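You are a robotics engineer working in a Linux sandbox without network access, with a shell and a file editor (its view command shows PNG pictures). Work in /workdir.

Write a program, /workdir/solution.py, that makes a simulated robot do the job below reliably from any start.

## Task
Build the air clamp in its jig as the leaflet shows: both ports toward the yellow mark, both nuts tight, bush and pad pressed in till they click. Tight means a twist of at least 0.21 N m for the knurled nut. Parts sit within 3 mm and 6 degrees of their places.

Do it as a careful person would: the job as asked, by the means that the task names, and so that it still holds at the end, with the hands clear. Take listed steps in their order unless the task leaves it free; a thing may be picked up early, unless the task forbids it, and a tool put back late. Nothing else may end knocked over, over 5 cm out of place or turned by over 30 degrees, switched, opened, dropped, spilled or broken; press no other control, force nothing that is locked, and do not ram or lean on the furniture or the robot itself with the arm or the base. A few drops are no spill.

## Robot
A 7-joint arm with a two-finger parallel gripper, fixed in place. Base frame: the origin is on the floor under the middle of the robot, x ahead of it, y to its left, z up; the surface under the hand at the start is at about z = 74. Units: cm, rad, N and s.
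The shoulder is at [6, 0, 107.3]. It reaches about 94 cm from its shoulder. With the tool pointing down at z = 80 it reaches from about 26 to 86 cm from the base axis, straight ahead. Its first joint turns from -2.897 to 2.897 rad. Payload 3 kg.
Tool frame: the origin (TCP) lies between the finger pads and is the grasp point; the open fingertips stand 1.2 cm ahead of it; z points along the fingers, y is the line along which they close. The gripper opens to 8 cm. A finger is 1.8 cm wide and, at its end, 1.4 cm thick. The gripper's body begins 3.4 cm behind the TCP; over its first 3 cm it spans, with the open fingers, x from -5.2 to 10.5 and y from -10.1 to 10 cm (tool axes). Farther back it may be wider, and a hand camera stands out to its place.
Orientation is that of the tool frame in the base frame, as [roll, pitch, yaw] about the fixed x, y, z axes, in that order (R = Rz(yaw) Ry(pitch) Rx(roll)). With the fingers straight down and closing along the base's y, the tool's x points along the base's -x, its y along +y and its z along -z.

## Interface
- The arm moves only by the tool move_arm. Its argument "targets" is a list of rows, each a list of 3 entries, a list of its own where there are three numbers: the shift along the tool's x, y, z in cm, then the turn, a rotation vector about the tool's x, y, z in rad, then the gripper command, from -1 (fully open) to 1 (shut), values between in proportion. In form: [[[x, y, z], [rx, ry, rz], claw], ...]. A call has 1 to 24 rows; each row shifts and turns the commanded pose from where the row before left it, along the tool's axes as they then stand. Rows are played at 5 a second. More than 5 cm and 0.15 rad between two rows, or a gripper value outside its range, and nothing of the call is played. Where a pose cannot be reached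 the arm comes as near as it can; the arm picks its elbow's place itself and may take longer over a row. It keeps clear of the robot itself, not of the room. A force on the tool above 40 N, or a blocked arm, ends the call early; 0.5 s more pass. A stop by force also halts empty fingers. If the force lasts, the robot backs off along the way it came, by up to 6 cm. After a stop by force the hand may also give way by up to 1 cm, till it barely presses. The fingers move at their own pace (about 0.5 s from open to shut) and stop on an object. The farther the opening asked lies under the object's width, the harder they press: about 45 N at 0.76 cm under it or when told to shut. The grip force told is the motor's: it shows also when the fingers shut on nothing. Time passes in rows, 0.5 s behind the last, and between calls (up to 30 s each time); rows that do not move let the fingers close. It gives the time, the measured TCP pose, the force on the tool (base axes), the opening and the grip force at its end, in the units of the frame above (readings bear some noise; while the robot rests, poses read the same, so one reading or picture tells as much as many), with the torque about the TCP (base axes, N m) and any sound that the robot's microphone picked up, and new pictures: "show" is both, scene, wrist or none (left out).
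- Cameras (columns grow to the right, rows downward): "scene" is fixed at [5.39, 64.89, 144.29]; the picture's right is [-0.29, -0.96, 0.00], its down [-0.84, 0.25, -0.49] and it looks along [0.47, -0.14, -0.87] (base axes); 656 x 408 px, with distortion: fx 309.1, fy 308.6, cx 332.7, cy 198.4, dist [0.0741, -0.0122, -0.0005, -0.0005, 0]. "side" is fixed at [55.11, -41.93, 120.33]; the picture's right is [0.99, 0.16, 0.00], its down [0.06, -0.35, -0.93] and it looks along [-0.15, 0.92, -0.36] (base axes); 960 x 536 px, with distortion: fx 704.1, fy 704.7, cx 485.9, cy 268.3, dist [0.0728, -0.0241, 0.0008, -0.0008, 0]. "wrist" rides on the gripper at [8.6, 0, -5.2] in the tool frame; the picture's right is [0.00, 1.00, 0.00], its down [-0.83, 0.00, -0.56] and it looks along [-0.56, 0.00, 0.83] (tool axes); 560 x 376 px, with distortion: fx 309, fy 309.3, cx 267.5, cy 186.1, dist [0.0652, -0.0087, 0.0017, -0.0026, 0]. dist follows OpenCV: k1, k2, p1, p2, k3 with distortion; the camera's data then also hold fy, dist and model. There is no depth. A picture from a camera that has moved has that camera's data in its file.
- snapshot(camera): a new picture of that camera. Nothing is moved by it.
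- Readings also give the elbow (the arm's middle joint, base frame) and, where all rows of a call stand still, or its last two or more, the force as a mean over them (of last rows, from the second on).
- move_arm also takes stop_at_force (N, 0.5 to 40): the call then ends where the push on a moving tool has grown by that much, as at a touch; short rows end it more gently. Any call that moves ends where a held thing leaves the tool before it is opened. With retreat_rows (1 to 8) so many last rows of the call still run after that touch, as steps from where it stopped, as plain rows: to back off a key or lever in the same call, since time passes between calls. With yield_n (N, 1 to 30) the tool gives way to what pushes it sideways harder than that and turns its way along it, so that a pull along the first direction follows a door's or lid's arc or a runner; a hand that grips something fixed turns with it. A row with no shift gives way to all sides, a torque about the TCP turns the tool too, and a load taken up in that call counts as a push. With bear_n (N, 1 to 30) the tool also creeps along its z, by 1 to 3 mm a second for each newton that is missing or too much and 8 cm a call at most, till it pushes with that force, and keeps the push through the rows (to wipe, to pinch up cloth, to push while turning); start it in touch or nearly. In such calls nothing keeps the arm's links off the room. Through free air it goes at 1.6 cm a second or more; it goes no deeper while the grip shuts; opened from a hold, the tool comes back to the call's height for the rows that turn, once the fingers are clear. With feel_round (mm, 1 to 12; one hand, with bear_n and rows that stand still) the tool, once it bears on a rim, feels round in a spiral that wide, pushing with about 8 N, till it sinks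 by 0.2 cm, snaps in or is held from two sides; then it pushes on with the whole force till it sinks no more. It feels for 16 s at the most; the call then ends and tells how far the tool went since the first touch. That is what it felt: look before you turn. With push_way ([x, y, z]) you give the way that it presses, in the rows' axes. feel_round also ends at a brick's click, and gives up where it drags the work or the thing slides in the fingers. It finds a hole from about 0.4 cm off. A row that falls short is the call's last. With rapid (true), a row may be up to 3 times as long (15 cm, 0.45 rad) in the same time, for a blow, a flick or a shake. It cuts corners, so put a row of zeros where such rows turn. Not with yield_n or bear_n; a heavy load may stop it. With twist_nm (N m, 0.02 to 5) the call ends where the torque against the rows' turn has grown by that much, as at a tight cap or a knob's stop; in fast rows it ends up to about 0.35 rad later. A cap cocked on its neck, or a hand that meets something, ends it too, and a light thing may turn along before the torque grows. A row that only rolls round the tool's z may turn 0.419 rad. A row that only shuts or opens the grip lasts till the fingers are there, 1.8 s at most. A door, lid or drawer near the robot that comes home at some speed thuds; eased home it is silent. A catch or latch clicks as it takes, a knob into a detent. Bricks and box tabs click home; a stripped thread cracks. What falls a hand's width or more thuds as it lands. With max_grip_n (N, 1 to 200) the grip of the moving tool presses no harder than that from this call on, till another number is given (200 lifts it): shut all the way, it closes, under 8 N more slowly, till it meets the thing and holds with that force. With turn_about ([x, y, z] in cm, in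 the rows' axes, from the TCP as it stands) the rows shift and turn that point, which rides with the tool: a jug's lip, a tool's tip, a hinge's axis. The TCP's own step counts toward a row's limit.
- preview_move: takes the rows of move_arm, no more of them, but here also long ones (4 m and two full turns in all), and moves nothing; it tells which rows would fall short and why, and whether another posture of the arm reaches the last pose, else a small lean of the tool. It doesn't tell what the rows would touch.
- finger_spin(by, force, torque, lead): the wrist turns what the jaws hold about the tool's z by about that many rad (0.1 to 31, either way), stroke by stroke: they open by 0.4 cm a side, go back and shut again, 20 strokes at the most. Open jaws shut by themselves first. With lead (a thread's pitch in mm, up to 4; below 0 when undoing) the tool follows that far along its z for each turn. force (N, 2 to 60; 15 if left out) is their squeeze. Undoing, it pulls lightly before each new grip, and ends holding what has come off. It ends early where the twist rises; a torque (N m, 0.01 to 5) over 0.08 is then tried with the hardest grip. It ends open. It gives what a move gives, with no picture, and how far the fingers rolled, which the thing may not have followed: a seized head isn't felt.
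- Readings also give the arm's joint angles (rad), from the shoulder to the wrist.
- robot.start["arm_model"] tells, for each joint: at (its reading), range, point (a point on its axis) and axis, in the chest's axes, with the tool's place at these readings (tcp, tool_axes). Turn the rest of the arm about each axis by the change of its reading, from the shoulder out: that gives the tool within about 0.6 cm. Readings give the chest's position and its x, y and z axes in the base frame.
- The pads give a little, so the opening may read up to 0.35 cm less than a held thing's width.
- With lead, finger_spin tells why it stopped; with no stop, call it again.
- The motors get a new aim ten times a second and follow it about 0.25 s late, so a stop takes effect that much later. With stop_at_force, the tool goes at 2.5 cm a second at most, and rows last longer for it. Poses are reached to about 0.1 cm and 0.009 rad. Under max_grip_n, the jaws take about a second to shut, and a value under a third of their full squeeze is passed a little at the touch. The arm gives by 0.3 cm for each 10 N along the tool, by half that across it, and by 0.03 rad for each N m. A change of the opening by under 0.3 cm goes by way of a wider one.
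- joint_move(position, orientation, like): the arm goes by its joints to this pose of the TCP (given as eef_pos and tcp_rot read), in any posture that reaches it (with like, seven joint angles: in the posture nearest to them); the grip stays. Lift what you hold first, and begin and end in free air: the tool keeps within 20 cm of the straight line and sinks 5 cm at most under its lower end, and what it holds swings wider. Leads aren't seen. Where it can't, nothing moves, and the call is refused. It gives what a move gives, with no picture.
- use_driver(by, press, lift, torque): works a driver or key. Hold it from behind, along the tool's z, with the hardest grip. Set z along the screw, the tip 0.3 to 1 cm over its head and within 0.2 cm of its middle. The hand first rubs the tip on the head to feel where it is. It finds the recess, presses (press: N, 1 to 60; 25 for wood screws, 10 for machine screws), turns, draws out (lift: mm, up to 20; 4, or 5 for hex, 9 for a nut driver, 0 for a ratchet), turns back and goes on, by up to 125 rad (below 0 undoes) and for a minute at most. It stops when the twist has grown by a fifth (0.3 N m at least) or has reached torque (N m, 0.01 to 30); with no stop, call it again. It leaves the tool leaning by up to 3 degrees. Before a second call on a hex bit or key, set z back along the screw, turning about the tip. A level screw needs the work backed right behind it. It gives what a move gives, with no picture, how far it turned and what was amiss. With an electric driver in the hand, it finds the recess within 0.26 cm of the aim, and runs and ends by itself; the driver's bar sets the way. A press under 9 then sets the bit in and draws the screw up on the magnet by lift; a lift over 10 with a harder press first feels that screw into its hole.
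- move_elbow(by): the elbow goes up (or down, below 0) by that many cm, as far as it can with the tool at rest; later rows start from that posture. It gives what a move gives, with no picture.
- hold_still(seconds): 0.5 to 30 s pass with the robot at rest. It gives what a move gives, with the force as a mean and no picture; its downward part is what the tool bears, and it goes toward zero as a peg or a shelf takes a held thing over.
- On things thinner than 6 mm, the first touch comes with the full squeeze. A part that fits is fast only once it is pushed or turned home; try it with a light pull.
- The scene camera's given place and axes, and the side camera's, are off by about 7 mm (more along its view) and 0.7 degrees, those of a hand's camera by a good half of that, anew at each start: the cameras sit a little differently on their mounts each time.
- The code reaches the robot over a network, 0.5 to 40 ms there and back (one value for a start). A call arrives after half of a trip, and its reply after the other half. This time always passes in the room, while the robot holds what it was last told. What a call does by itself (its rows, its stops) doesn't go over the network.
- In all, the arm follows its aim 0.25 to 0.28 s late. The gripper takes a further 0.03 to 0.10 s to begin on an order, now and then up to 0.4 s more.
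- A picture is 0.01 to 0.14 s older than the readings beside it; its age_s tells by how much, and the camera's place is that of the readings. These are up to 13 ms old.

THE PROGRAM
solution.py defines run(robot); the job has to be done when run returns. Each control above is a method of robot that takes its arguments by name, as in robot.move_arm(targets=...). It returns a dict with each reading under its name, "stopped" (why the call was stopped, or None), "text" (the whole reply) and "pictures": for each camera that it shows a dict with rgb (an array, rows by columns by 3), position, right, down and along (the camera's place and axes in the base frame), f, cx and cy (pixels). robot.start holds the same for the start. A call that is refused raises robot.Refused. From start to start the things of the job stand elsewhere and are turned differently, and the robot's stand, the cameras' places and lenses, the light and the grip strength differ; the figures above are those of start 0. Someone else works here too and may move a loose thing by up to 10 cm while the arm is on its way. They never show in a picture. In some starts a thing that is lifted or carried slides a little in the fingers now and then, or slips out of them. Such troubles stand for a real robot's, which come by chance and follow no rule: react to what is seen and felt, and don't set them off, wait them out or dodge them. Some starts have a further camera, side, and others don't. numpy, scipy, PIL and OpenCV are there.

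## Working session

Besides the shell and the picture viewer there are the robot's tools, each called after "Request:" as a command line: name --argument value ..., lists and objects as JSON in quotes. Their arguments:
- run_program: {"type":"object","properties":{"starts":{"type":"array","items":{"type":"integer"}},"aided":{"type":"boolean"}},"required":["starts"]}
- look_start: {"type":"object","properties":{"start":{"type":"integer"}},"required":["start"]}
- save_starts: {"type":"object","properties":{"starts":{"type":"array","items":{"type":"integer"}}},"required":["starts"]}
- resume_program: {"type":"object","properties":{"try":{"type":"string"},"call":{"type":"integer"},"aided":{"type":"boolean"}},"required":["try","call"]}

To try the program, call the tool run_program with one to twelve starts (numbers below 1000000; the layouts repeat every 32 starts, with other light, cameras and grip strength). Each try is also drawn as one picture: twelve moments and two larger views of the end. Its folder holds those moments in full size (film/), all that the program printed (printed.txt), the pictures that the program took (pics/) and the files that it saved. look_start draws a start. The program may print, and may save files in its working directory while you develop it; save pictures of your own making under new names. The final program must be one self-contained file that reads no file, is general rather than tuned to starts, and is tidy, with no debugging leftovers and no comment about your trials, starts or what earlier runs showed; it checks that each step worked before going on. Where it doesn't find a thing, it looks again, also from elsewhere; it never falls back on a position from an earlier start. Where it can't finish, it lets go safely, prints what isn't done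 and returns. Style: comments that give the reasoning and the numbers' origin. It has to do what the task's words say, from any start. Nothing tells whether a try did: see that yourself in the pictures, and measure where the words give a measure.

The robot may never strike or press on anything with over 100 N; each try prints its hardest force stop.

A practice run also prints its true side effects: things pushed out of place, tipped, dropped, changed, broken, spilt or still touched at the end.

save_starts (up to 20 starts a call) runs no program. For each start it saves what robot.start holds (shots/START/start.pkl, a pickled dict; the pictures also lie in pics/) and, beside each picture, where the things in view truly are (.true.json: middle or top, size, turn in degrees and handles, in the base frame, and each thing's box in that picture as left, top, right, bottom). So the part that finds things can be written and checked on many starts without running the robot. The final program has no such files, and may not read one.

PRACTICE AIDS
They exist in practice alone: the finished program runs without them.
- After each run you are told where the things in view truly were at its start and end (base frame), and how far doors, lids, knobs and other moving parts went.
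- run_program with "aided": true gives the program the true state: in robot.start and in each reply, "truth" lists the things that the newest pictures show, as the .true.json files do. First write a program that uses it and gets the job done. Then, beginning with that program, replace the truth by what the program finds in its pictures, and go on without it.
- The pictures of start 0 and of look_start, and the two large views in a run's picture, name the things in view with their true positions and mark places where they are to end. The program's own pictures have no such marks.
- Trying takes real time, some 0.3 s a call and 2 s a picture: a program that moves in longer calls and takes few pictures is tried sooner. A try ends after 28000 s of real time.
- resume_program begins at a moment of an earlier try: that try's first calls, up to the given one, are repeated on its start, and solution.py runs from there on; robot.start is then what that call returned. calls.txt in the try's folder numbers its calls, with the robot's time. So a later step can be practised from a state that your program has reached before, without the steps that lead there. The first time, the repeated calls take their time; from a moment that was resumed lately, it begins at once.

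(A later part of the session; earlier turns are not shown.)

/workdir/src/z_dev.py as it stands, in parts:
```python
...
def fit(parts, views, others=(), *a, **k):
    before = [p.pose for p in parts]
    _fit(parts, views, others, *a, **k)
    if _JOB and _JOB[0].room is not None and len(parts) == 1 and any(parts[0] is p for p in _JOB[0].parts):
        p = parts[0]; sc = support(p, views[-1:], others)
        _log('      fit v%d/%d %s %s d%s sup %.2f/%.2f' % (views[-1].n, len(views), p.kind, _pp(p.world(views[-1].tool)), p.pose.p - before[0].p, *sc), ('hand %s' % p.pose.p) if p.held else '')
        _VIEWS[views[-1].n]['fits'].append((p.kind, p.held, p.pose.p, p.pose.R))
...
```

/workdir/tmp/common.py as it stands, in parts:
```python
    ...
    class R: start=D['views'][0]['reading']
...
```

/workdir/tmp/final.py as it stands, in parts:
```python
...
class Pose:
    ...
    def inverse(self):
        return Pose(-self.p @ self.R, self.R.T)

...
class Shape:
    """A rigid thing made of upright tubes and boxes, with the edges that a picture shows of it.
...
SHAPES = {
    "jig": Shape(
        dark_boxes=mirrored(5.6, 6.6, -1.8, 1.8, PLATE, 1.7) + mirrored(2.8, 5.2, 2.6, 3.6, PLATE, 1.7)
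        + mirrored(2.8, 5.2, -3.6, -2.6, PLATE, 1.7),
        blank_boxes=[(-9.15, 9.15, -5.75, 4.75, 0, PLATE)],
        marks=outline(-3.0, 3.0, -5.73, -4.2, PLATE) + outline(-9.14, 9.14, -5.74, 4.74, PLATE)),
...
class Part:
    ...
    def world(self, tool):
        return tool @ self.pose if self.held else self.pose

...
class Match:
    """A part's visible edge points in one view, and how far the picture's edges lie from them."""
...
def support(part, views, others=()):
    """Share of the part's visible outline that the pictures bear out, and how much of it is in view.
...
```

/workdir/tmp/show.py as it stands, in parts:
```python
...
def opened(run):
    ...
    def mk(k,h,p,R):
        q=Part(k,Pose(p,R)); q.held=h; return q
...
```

View /workdir/tmp/o.png

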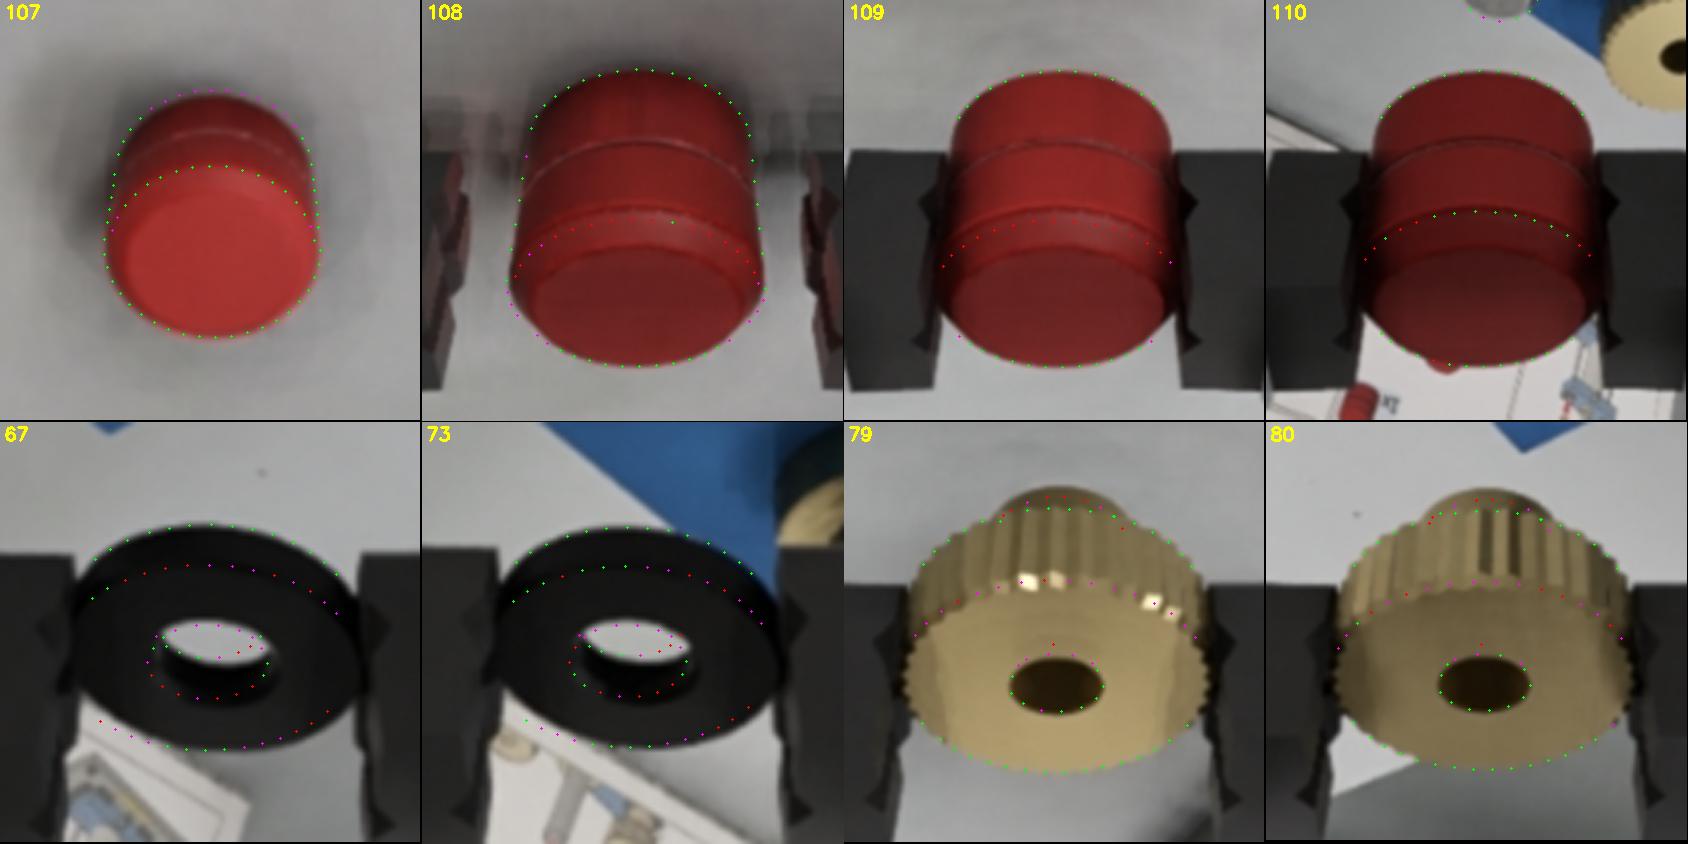

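```bash
cd /workdir/tmp; cat > t63.py <<'P'
from show import *
import os
P={
'pad':(lambda r,zs,rc,c: Shape(tubes=[(0,0,0,rc,1.3,2.0,0.0),(0,0,0,r,0,zs,c)],bores=[(0,0,0,0.62)],spacing=0.2),[1.3,1.72,1.02,0.04]),
'nut':(lambda rh,ch,z,b,r,c: Shape(tubes=[(0,0,0,rh,0,z,ch),(0,0,b,r,z,1.8,c)],bores=[(0,0,0,0.41)],spacing=0.2),[0.72,0.1,0.9,0.41,1.48,0.08]),
'barrel':(lambda b,r,c: Shape(tubes=[(0,0,b,r,0,8.0,c)]),[2.06,2.33,0.05]),
'bush':(lambda rh,ch,z,b,r,c: Shape(tubes=[(0,0,0,rh,0,z,ch),(0,0,b,r,z,2.3,c)],bores=[(0,0,0,0.61)],spacing=0.2),[0.9,0.1,1.4,0.61,1.32,0.08]),
'ring':(lambda b,r,c: Shape(tubes=[(0,0,b,r,0,0.8,c)],spacing=0.2),[0.62,1.5,0.08]),
'spacer':(lambda b,r,c: Shape(tubes=[(0,0,b,r,0,2.0,c)],spacing=0.2),[0.61,1.2,0.04]),
}
kinds=sys.argv[1:]; data={k:[] for k in kinds}
for run in sorted(glob.glob('/workdir/runs/03[67]*')):
    D,get=opened(os.path.basename(run)); seen=0
    for n,e in enumerate(D['views']):
        for k in kinds:
            fs=[x for x in e['fits'] if x[0]==k]
            # the first picture in the hand, and the one just before it between the open fingers
            if fs and fs[-1][1] and not any(x[1] for x in D['views'][n-1]['fits']) and any(x[0]==k for x in D['views'][n-1]['fits']):
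                for m in (n-2,n-1,n):
                    v,fits,others=get(m); f=[f for f in fits if f.kind==k]
                    if f and f[0].world(v.tool).tilt<0.03: data[k].append((v,f[0],f[0].pose,[o for o in others if o is not f[0] and np.linalg.norm(o.world(v.tool).p-f[0].world(v.tool).p)<10]))
def score(k,shape,detail=False):
    out=[]
    for v,f,p0,others in data[k]:
        f.shape=shape; f.pose=p0
        fit([f],[v],others,(0.1,0.1,0,0,0,0),search=0,radii=(3,2))
        m=Match(f,v,others,3)
        row=[(m.found/(1+(m.offset/0.8)**2)).mean(),f.held,support(f,[v],others)[0]]
        if detail and f.held:
            b=f.pose; fit([f],[v],others,(0.3,0.3,0.3,0.1,0.1,0.05),search=16); row+=[support(f,[v],others)[0]-row[2],*(f.pose.p-b.p),*np.degrees((b.inverse()@f.pose).R[:2,2])]
        out.append(row)
    if detail:
        H=np.array([r for r in out if r[1]]); B=np.array([r for r in out if not r[1]])
        print('  obj %.3f bench sup %.2f held sup %.2f gain mean %.2f max %.2f, median move'%(np.mean([r[0] for r in out]),B[:,2].mean(),H[:,2].mean(),H[:,3].mean(),H[:,3].max()),np.median(H[:,4:7],0),'tilt',np.median(np.hypot(H[:,7],H[:,8])).round(1))
    return np.mean([r[0] for r in out])
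for k in kinds:
    print(k,len(data[k])); score(k,SHAPES[k],True); mk,x=P[k]; x=np.array(x); best=score(k,mk(*x))
    for step in (0.04,0.02,0.01):
        for i in range(len(x)):
            for s in (1,-1):
                while True:
                    y=x.copy(); y[i]+=s*step
                    if y[i]<-1e-6: break
                    sc=score(k,mk(*y))
                    if sc>best+5e-4: best,x=sc,y
                    else: break
    print('  ->',x); score(k,mk(*x),True)
P
(OMP_NUM_THREADS=1 python3 t63.py pad barrel ring > o63a.txt 2>&1 &) ; OMP_NUM_THREADS=1 timeout 560 python3 t63.py nut bush spacer; cat o63a.txt
```

```text
nut 123
  obj 0.584 bench sup 0.86 held sup 0.81 gain mean 0.05 max 0.17, median move [ 0.1  -0.   -0.06] tilt 1.7
  -> [0.86 0.09 0.86 0.42 1.43 0.04]
  obj 0.739 bench sup 0.90 held sup 0.97 gain mean -0.00 max 0.04, median move [ 0.02 -0.   -0.01] tilt 0.5
bush 54
  obj 0.634 bench sup 0.88 held sup 0.88 gain mean -0.05 max 0.05, median move [ 0.05 -0.   -0.05] tilt 0.4
  -> [0.9  0.04 1.37 0.68 1.3  0.05]
  obj 0.728 bench sup 0.93 held sup 0.93 gain mean -0.00 max 0.02, median move [ 0.03 -0.   -0.01] tilt 0.8
spacer 54
  obj 0.613 bench sup 0.91 held sup 0.83 gain mean -0.01 max 0.13, median move [-0.04 -0.    0.01] tilt 1.4
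  -> [0.73 1.19 0.02]
  obj 0.691 bench sup 0.89 held sup 0.90 gain mean -0.01 max 0.05, median move [ 0.03  0.   -0.01] tilt 0.9
pad 54
  obj 0.573 bench sup 0.81 held sup 0.67 gain mean 0.25 max 0.35, median move [-0.14 -0.    0.08] tilt 2.5
  -> [1.29 1.81 1.05 0.04]
  obj 0.776 bench sup 0.94 held sup 0.96 gain mean -0.00 max 0.05, median move [ 0. -0. -0.] tilt 0.2
barrel 63
  obj 0.622 bench sup 0.80 held sup 0.81 gain mean 0.09 max 0.32, median move [ 0.04 -0.   -0.07] tilt 0.3
  -> [2.1  2.35 0.04]
  obj 0.701 bench sup 0.84 held sup 0.88 gain mean 0.02 max 0.33, median move [ 0.01 -0.   -0.02] tilt 0.1
ring 129
  obj 0.644 bench sup 0.94 held sup 0.91 gain mean -0.03 max 0.09, median move [-0.01  0.   -0.01] tilt 1.7
  -> [0.65 1.5  0.06]
  obj 0.683 bench sup 0.92 held sup 0.86 gain mean 0.02 max 0.11, median move [-0.  0.  0.] tilt 0.7
```

```bash
cd /workdir; ls; cat mk.sh; wc -l src/*; cat src/a_geometry.py
```

```text
mk.sh
pics
runs
shots
solution.py
src
start0
tmp
#!/bin/sh
# mk.sh [python line for the dev part]
cd /workdir && cat src/[a-g]_*.py > tmp/final.py && cat tmp/final.py src/z_dev.py | python3 -c "
import sys; print(sys.stdin.read().replace('#DEV#', sys.argv[1] if len(sys.argv) > 1 else ''), end='')" "$@" > solution.py && python3 -c "import solution" && python3 -m pyflakes tmp/final.py 2>/dev/null; true
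   341 src/a_geometry.py
   519 src/b_vision.py
   196 src/c_arm.py
   137 src/d_room.py
   166 src/e_plan.py
   488 src/f_job.py
   326 src/g_build.py
   236 src/z_dev.py
  2409 total
"""Builds the air clamp in its jig, in the leaflet's order.

Everything is located with the wrist camera, by fitting the parts' outlines to its pictures. The
camera's mounting error is first calibrated on the jig. Each part is looked at before it is
gripped, measured again in the fingers, lowered by feel and checked once it is let go.
Units: cm, rad, N. Part sizes were measured in calibrated close-ups of the parts.
"""
import re
from contextlib import suppress
from functools import cached_property, partial
from itertools import chain, islice, product

import cv2
import numpy as np
from scipy.spatial.transform import Rotation

UP = np.array([0.0, 0.0, 1.0])
BENCH_Z = 74.0                               # given; refined by the calibration
SHOULDER = np.array([6.0, 0.0, 107.3])       # given
TIP, PAD_HALF, PALM = 1.2, 0.9, 3.4          # given: fingertips ahead, half a finger, body behind


class Trouble(Exception):
    """The job cannot go on."""


class Mishap(Trouble):
    """A step went wrong in a way that a fresh look and another try may mend."""


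# ------------------------------------------------------------------------------------ geometry

def rotation(vector):
    return Rotation.from_rotvec(vector).as_matrix()


def turn_z(angle):
    c, s = np.cos(angle), np.sin(angle)
    return np.array([[c, -s, 0.0], [s, c, 0.0], [0.0, 0.0, 1.0]])


def wrap(angle):
    return (angle + np.pi) % (2 * np.pi) - np.pi


def polar(angle, radius=1.0):
    return np.array([radius * np.cos(angle), radius * np.sin(angle), 0.0])


def unit(vectors):
    return vectors / np.linalg.norm(vectors, axis=-1, keepdims=True)


def bearing(point):
    """Direction of a point as seen from the shoulder."""
    return np.arctan2(point[1] - SHOULDER[1], point[0] - SHOULDER[0])


def apart(a, b):
    """Horizontal distance."""
    return float(np.hypot(a[0] - b[0], a[1] - b[1]))


class Pose:
    """A rigid transform: place p and axes R (as columns)."""

    def __init__(self, p=(0.0, 0.0, 0.0), R=np.eye(3)):
        self.p, self.R = np.array(p, float), np.array(R, float)

    def __matmul__(self, other):
        return Pose(self.apply(other.p), self.R @ other.R)

    def inverse(self):
        return Pose(-self.p @ self.R, self.R.T)

    def apply(self, points):
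        return np.asarray(points, float) @ self.R.T + self.p

    def local(self, points):
        return (np.asarray(points, float) - self.p) @ self.R

    def shifted(self, by):
        return Pose(self.p + by, self.R)

    def nudged(self, twist):
        """Shifted by twist[:3] and turned about its own origin by twist[3:], in the outer axes."""
        return Pose(self.p + twist[:3], rotation(twist[3:]) @ self.R)

    def resembles(self, other):
        """Within 1.5 cm and 0.25 rad: too like it to fare any better."""
        turn = Rotation.from_matrix(self.R @ other.R.T).magnitude()
        return np.linalg.norm(self.p - other.p) < 1.5 and turn < 0.25

    @property
    def yaw(self):
        return np.arctan2(self.R[1, 0], self.R[0, 0])

    @property
    def tilt(self):
        return np.arccos(np.clip(self.R[2, 2], -1.0, 1.0))


def standing(x, y, z, yaw=0.0):
    return Pose((x, y, z), turn_z(yaw))


def tool_axes(heading, lean=0.0):
    """Fingers down with the camera looking toward `heading`; `lean` tips them that way too."""
    return turn_z(heading) @ rotation([0.0, -lean, 0.0]) @ np.diag([-1.0, 1.0, -1.0])


def heading_of(R):
    return np.arctan2(-R[0, 1], R[1, 1])


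# -------------------------------------------------------------------------------------- shapes

class Shape:
    """A rigid thing made of upright tubes and boxes, with the edges that a picture shows of it.

    tubes: (x, y, bore radius, radius, z0, z1, chamfer); boxes: (x0, x1, y0, y1, z0, z1).
    dark_boxes show their outline only; of blank_boxes no edge is used. marks are further lines.
    """

    def __init__(self, tubes=(), boxes=(), dark_boxes=(), blank_boxes=(), bores=(), marks=(),
                 spacing=0.25):
        self.tubes = np.array(tubes, float).reshape(-1, 7)
        self.boxes = np.array([*boxes, *dark_boxes, *blank_boxes], float).reshape(-1, 6)
        self.spacing = spacing
        curves = [self._line(a, b) for a, b in marks]
        curves += [self._circle(*bore) for bore in bores]
        self._rims = [(*self._circle(x, y, z, r), facing, end, chamfer)
                      for x, y, bore, radius, z0, z1, chamfer in self.tubes
                      for z, end in ((z0, -1), (z1, 1)) for r, facing in ((radius, 1), (bore, -1)) if r]
        for box in boxes:
            curves += [self._line(a, b) for a, b, _, _ in self._box_edges(box)]
        self._fixed = curves
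        self._dark = [(self._line(a, b), a, n, m)
                      for box in dark_boxes for a, b, n, m in self._box_edges(box)]
        corners = [(x + s * r, y + s * r, z) for x, y, _, r, z0, z1, _ in self.tubes
                   for s, z in ((-1, z0), (1, z1))]
        corners += [tuple(box[k::2]) for box in self.boxes for k in (0, 1)]
        corners += [end for mark in marks for end in mark]
        self.low, self.high = np.min(corners, axis=0), np.max(corners, axis=0)
        self.middle = (self.low + self.high) / 2
        self.reach = np.linalg.norm(self.high - self.low) / 2

    def _line(self, a, b):
        a, b = np.array(a, float), np.array(b, float)
        length = np.linalg.norm(b - a)
        count = max(2, int(length / (1.6 * self.spacing)))
        share = (np.arange(count)[:, None] + 1.0) / (count + 1)
        return a + share * (b - a), np.tile((b - a) / length, (count, 1))

    def _circle(self, x, y, z, radius):
        count = int(np.clip(2 * np.pi * radius / self.spacing, 14, 44))
        a = np.linspace(0, 2 * np.pi, count, endpoint=False)
        return (np.c_[x + radius * np.cos(a), y + radius * np.sin(a), np.full(count, z)],
                np.c_[-np.sin(a), np.cos(a), np.zeros(count)])

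    @staticmethod
    def _box_edges(box):
        """Each edge of some length, with the normals of the two faces that meet in it."""
        span, axes = np.reshape(box, (3, 2)).astype(float), np.eye(3)
        for k in range(3):
            if span[k, 1] - span[k, 0] < 0.95:
                continue
            i, j = (k + 1) % 3, (k + 2) % 3
            for u in (0, 1):
                for v in (0, 1):
                    base = axes[i] * span[i, u] + axes[j] * span[j, v]
                    yield (base + axes[k] * span[k, 0], base + axes[k] * span[k, 1],
                           axes[i] * (2 * u - 1), axes[j] * (2 * v - 1))

    def edges(self, eye):
        """Points and tangents of the edges that `eye` sees, all in the shape's own axes."""
        curves = list(self._fixed)
        curves += [line for line, a, n, m in self._dark if ((eye - a) @ n) * ((eye - a) @ m) < 0]
        for corner, tangents, facing, end, chamfer in self._rims:
            # A chamfered rim has two edges. It shows at the one that is its outline, else between them.
            wall = facing * np.cross(tangents, UP)
            to_wall, to_end = ((eye - corner) * wall).sum(1), (eye - corner)[:, 2] * end
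            to_chamfer = to_wall + to_end
            share = np.where(to_chamfer * to_end < 0, 1.0, np.where(to_chamfer * to_wall < 0, 0.0, 0.5))[:, None]
            shown = (to_wall > 0) | (to_end > 0)
            curves.append(((corner - chamfer * (share * wall + (1 - share) * end * UP))[shown], tangents[shown]))
        for x, y, _, radius, z0, z1, chamfer in self.tubes:
            distance = np.hypot(eye[0] - x, eye[1] - y)
            if z1 - z0 > 0.85 and distance > 1.5 * radius:
                toward, off = np.arctan2(eye[1] - y, eye[0] - x), np.arccos(radius / distance)
                for side in (-1, 1):
                    foot = np.array([x, y, 0.0]) + polar(toward + side * off, radius)
                    curves.append(self._line(foot + UP * (z0 + chamfer), foot + UP * (z1 - chamfer)))
        points, tangents = (np.vstack(c) for c in zip(*curves))
        shown = ~self.hides(points, eye, own=True)
        return points[shown], tangents[shown]

    @cached_property
    def spheres(self):
        """The surface as spheres (x, y, z, radius), for keeping the hand clear of it."""
        def spaced(a, b, step=0.6):
            return np.linspace(a, b, int((b - a) / step) + 2)

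        found = []
        for x, y, _, radius, z0, z1, _ in self.tubes:
            if radius < 0.7:
                found += [(x, y, z, radius) for z in spaced(z0, z1 - radius / 2, 0.4)]
            else:
                found += [(x + radius * np.cos(a), y + radius * np.sin(a), z, 0.0)
                          for a in spaced(0, 2 * np.pi, 0.6 / radius)[1:] for z in spaced(z0, z1, 1.0)]
                found.append((x, y, z1, 0.0))
        for x0, x1, y0, y1, z0, z1 in self.boxes:
            found += [(x, y, z1, 0.0) for x in spaced(x0, x1, 0.9) for y in spaced(y0, y1, 0.9)]
        return np.array(found)

    def laid(self, place, R):
        """The pose, turned by R, with its middle over `place` and its lowest point at that height."""
        return Pose([*(place - R @ self.middle)[:2], place[2] + self.depth(R)], R)

    def depth(self, R):
        """How far it reaches below its origin when it is turned by R."""
        corners = [rim[0] for rim in self._rims] + [list(product(*box.reshape(3, 2))) for box in self.boxes]
        return -(np.vstack(corners) @ R[2]).min()

    def hides(self, points, eye, own=False):
        """Which points have this shape between them and the eye.

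        For its own edges the shape is taken a little thinner, for other things a little thicker,
        so that no edge is looked for right beside the outline of something in front.
        """
        ray = eye - points
        ray = np.where(np.abs(ray) < 1e-9, 1e-9, ray)
        hidden = np.zeros(len(points), bool)
        for x, y, bore, radius, z0, z1, chamfer in self.tubes:
            grow = -(0.02 + chamfer) if own else 0.12
            ends = (np.array([[z0 - min(grow, 0)], [z1 + grow]]) - points[:, 2]) / ray[:, 2]
            t0, t1 = np.clip(ends.min(0), 0, 1), np.clip(ends.max(0), 0, 1)
            start, flat = points[:, :2] - (x, y), ray[:, :2]
            nearest = np.clip(-(start * flat).sum(1) / (flat * flat).sum(1), t0, t1)
            r = [np.hypot(*(start + t[:, None] * flat).T) for t in (nearest, t0, t1)]
            hit = (t1 > t0) & (r[0] < radius + grow)
            hidden |= hit & (np.maximum(r[1], r[2]) > bore - grow) if bore else hit
        for box in self.boxes:
            grow = -0.02 if own else 0.12
            a, b = (box[0::2] - grow - points) / ray, (box[1::2] + grow - points) / ray
            hidden |= np.maximum(np.minimum(a, b).max(1), 0) < np.minimum(np.maximum(a, b).min(1), 1)
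        return hidden


def outline(x0, x1, y0, y1, z):
    corners = [(x0, y0, z), (x1, y0, z), (x1, y1, z), (x0, y1, z)]
    return [(corners[k], corners[k - 1]) for k in range(4)]


def mirrored(x0, x1, *rest):
    return [(x0, x1, *rest), (-x1, -x0, *rest)]


# A part's origin is the middle of its underside. The ports, and the jig's yellow mark, lie at -y.
TIE = 4.4                                    # tie rods either side of the axis
PLATE = 1.0                                  # thickness of the jig's plate
BOSS = 0.6                                   # how far the front block's boss reaches into the barrel
SHAPES = {
    "jig": Shape(
        dark_boxes=mirrored(5.6, 6.6, -1.8, 1.8, PLATE, 1.7) + mirrored(2.8, 5.2, 2.6, 3.6, PLATE, 1.7)
        + mirrored(2.8, 5.2, -3.6, -2.6, PLATE, 1.7),
        blank_boxes=[(-9.15, 9.15, -5.75, 4.75, 0, PLATE)],
        marks=outline(-3.0, 3.0, -5.73, -4.2, PLATE) + outline(-9.14, 9.14, -5.74, 4.74, PLATE)),
    "rear block": Shape(
        boxes=[(-5.48, 5.48, -2.48, 2.48, 0, 1.97)], blank_boxes=[(-0.7, 0.7, -4.2, -2.5, 0.4, 1.8)],
        tubes=[(0, 0, 0, 1.95, 1.97, 2.55, 0.12), (0, 0, 0, 0.52, 2.55, 3.2, 0.1),
               (TIE, 0, 0, 0.38, 1.97, 13.2, 0.12), (-TIE, 0, 0, 0.38, 1.97, 13.2, 0.12)]),
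    "front block": Shape(
        boxes=[(-5.48, 5.48, -2.48, 2.48, BOSS, 2.58)], blank_boxes=[(-0.7, 0.7, -4.2, -2.5, 0.8, 2.3)],
        tubes=[(0, 0, 0, 1.95, 0, BOSS, 0.12)],
        bores=[(0, 0, 2.58, 1.01), (TIE, 0, 2.58, 0.56), (-TIE, 0, 2.58, 0.56)]),
    "ring": Shape(tubes=[(0, 0, 0.62, 1.5, 0, 0.8, 0.08)], spacing=0.2),
    "barrel": Shape(tubes=[(0, 0, 2.06, 2.33, 0, 8.0, 0.05)]),
    "piston": Shape(tubes=[(0, 0, 0, 1.95, 0, 1.55, 0.08), (0, 0, 0, 0.58, 1.55, 12.6, 0.16)]),
    "spacer": Shape(tubes=[(0, 0, 0.61, 1.2, 0, 2.0, 0.04)], spacing=0.2),
    "bush": Shape(tubes=[(0, 0, 0, 0.9, 0, 1.4, 0.1), (0, 0, 0.61, 1.32, 1.4, 2.3, 0.08)],
                  bores=[(0, 0, 0, 0.61)], spacing=0.2),
    "washer": Shape(tubes=[(0, 0, 0.44, 1.15, 0, 0.4, 0.04)], spacing=0.15),
    "nut": Shape(tubes=[(0, 0, 0, 0.72, 0, 0.9, 0.1), (0, 0, 0.41, 1.48, 0.9, 1.8, 0.08)],
                 bores=[(0, 0, 0, 0.41)], spacing=0.2),
    "pad": Shape(tubes=[(0, 0, 0, 1.3, 0, 2.0, 0.14)], bores=[(0, 0, 0, 0.62)], spacing=0.2),
    "holder": Shape(
        dark_boxes=[(-4.18, 4.18, -1.78, 1.78, 0, 0.78)], blank_boxes=mirrored(1.75, 2.65, -0.45, 0.45, 0.78, 2.3),
        bores=[(2.2, 0, 2.33, 0.38), (-2.2, 0, 2.33, 0.38)]),
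}
# The tilts at which a round part can come to rest: one for each side of its profile's convex hull.
FLAT, OVER = np.pi / 2, np.pi
RESTS = {"ring": (0, FLAT), "barrel": (0, FLAT), "piston": (0, 1.69), "spacer": (0, FLAT), "washer": (0, FLAT),
         "bush": (0, 1.28, FLAT, OVER), "nut": (0, 0.7, FLAT, OVER), "pad": (0, FLAT, OVER)}
ASKEW = 0.15                                 # from this tilt on a part counts as fallen
# The level faces that a dropped part may land on: half length, half width, height.
FACES = {"jig": (9.15, 5.25, PLATE), "rear block": (5.5, 2.5, 1.97), "front block": (5.5, 2.5, 2.58),
         "barrel": (2.9, 2.9, 8.0), "holder": (4.2, 1.8, 0.78)}


def finger_boxes(opening):
    """Both fingers in the tool's axes: the given tip, and the thicker shank behind it."""
    w = opening / 2
    boxes = [(-PAD_HALF, PAD_HALF, w, w + 1.45, -0.7, TIP), (-1.05, 1.05, w + 0.1, w + 2.0, -1.6, -0.7),
             (-1.05, 1.05, w + 0.1, w + 2.65, -PALM, -1.6)]
    return boxes + [(x0, x1, -y1, -y0, z0, z1) for x0, x1, y0, y1, z0, z1 in boxes]


class Part:
    """A thing of the job. Its pose is in the base frame, or in the tool's while it is held."""

    def __init__(self, kind, pose, peg=None):
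        self.kind, self.shape, self.pose = kind, SHAPES[kind], pose
        self.held = False
        self.fitted = False                  # built into the clamp
        self.lodged = False                  # lying where no grip gets at it
        self.peg = peg                       # for a washer on the holder: its place along it

    def world(self, tool):
        return tool @ self.pose if self.held else self.pose

    @property
    def top(self):
        return self.pose.p[2] + self.shape.high[2]

    @property
    def floor(self):
        return self.pose.p[2] - self.shape.depth(self.pose.R)

    @property
    def middle(self):
        return self.pose.apply(self.shape.middle)

    @property
    def azimuth(self):
        """The way that its axis points when it lies."""
        return np.arctan2(self.pose.R[1, 2], self.pose.R[0, 2])

    def spheres(self, pose=None):
        spheres = self.shape.spheres
        return np.c_[(pose or self.pose).apply(spheres[:, :3]), spheres[:, 3]]
```

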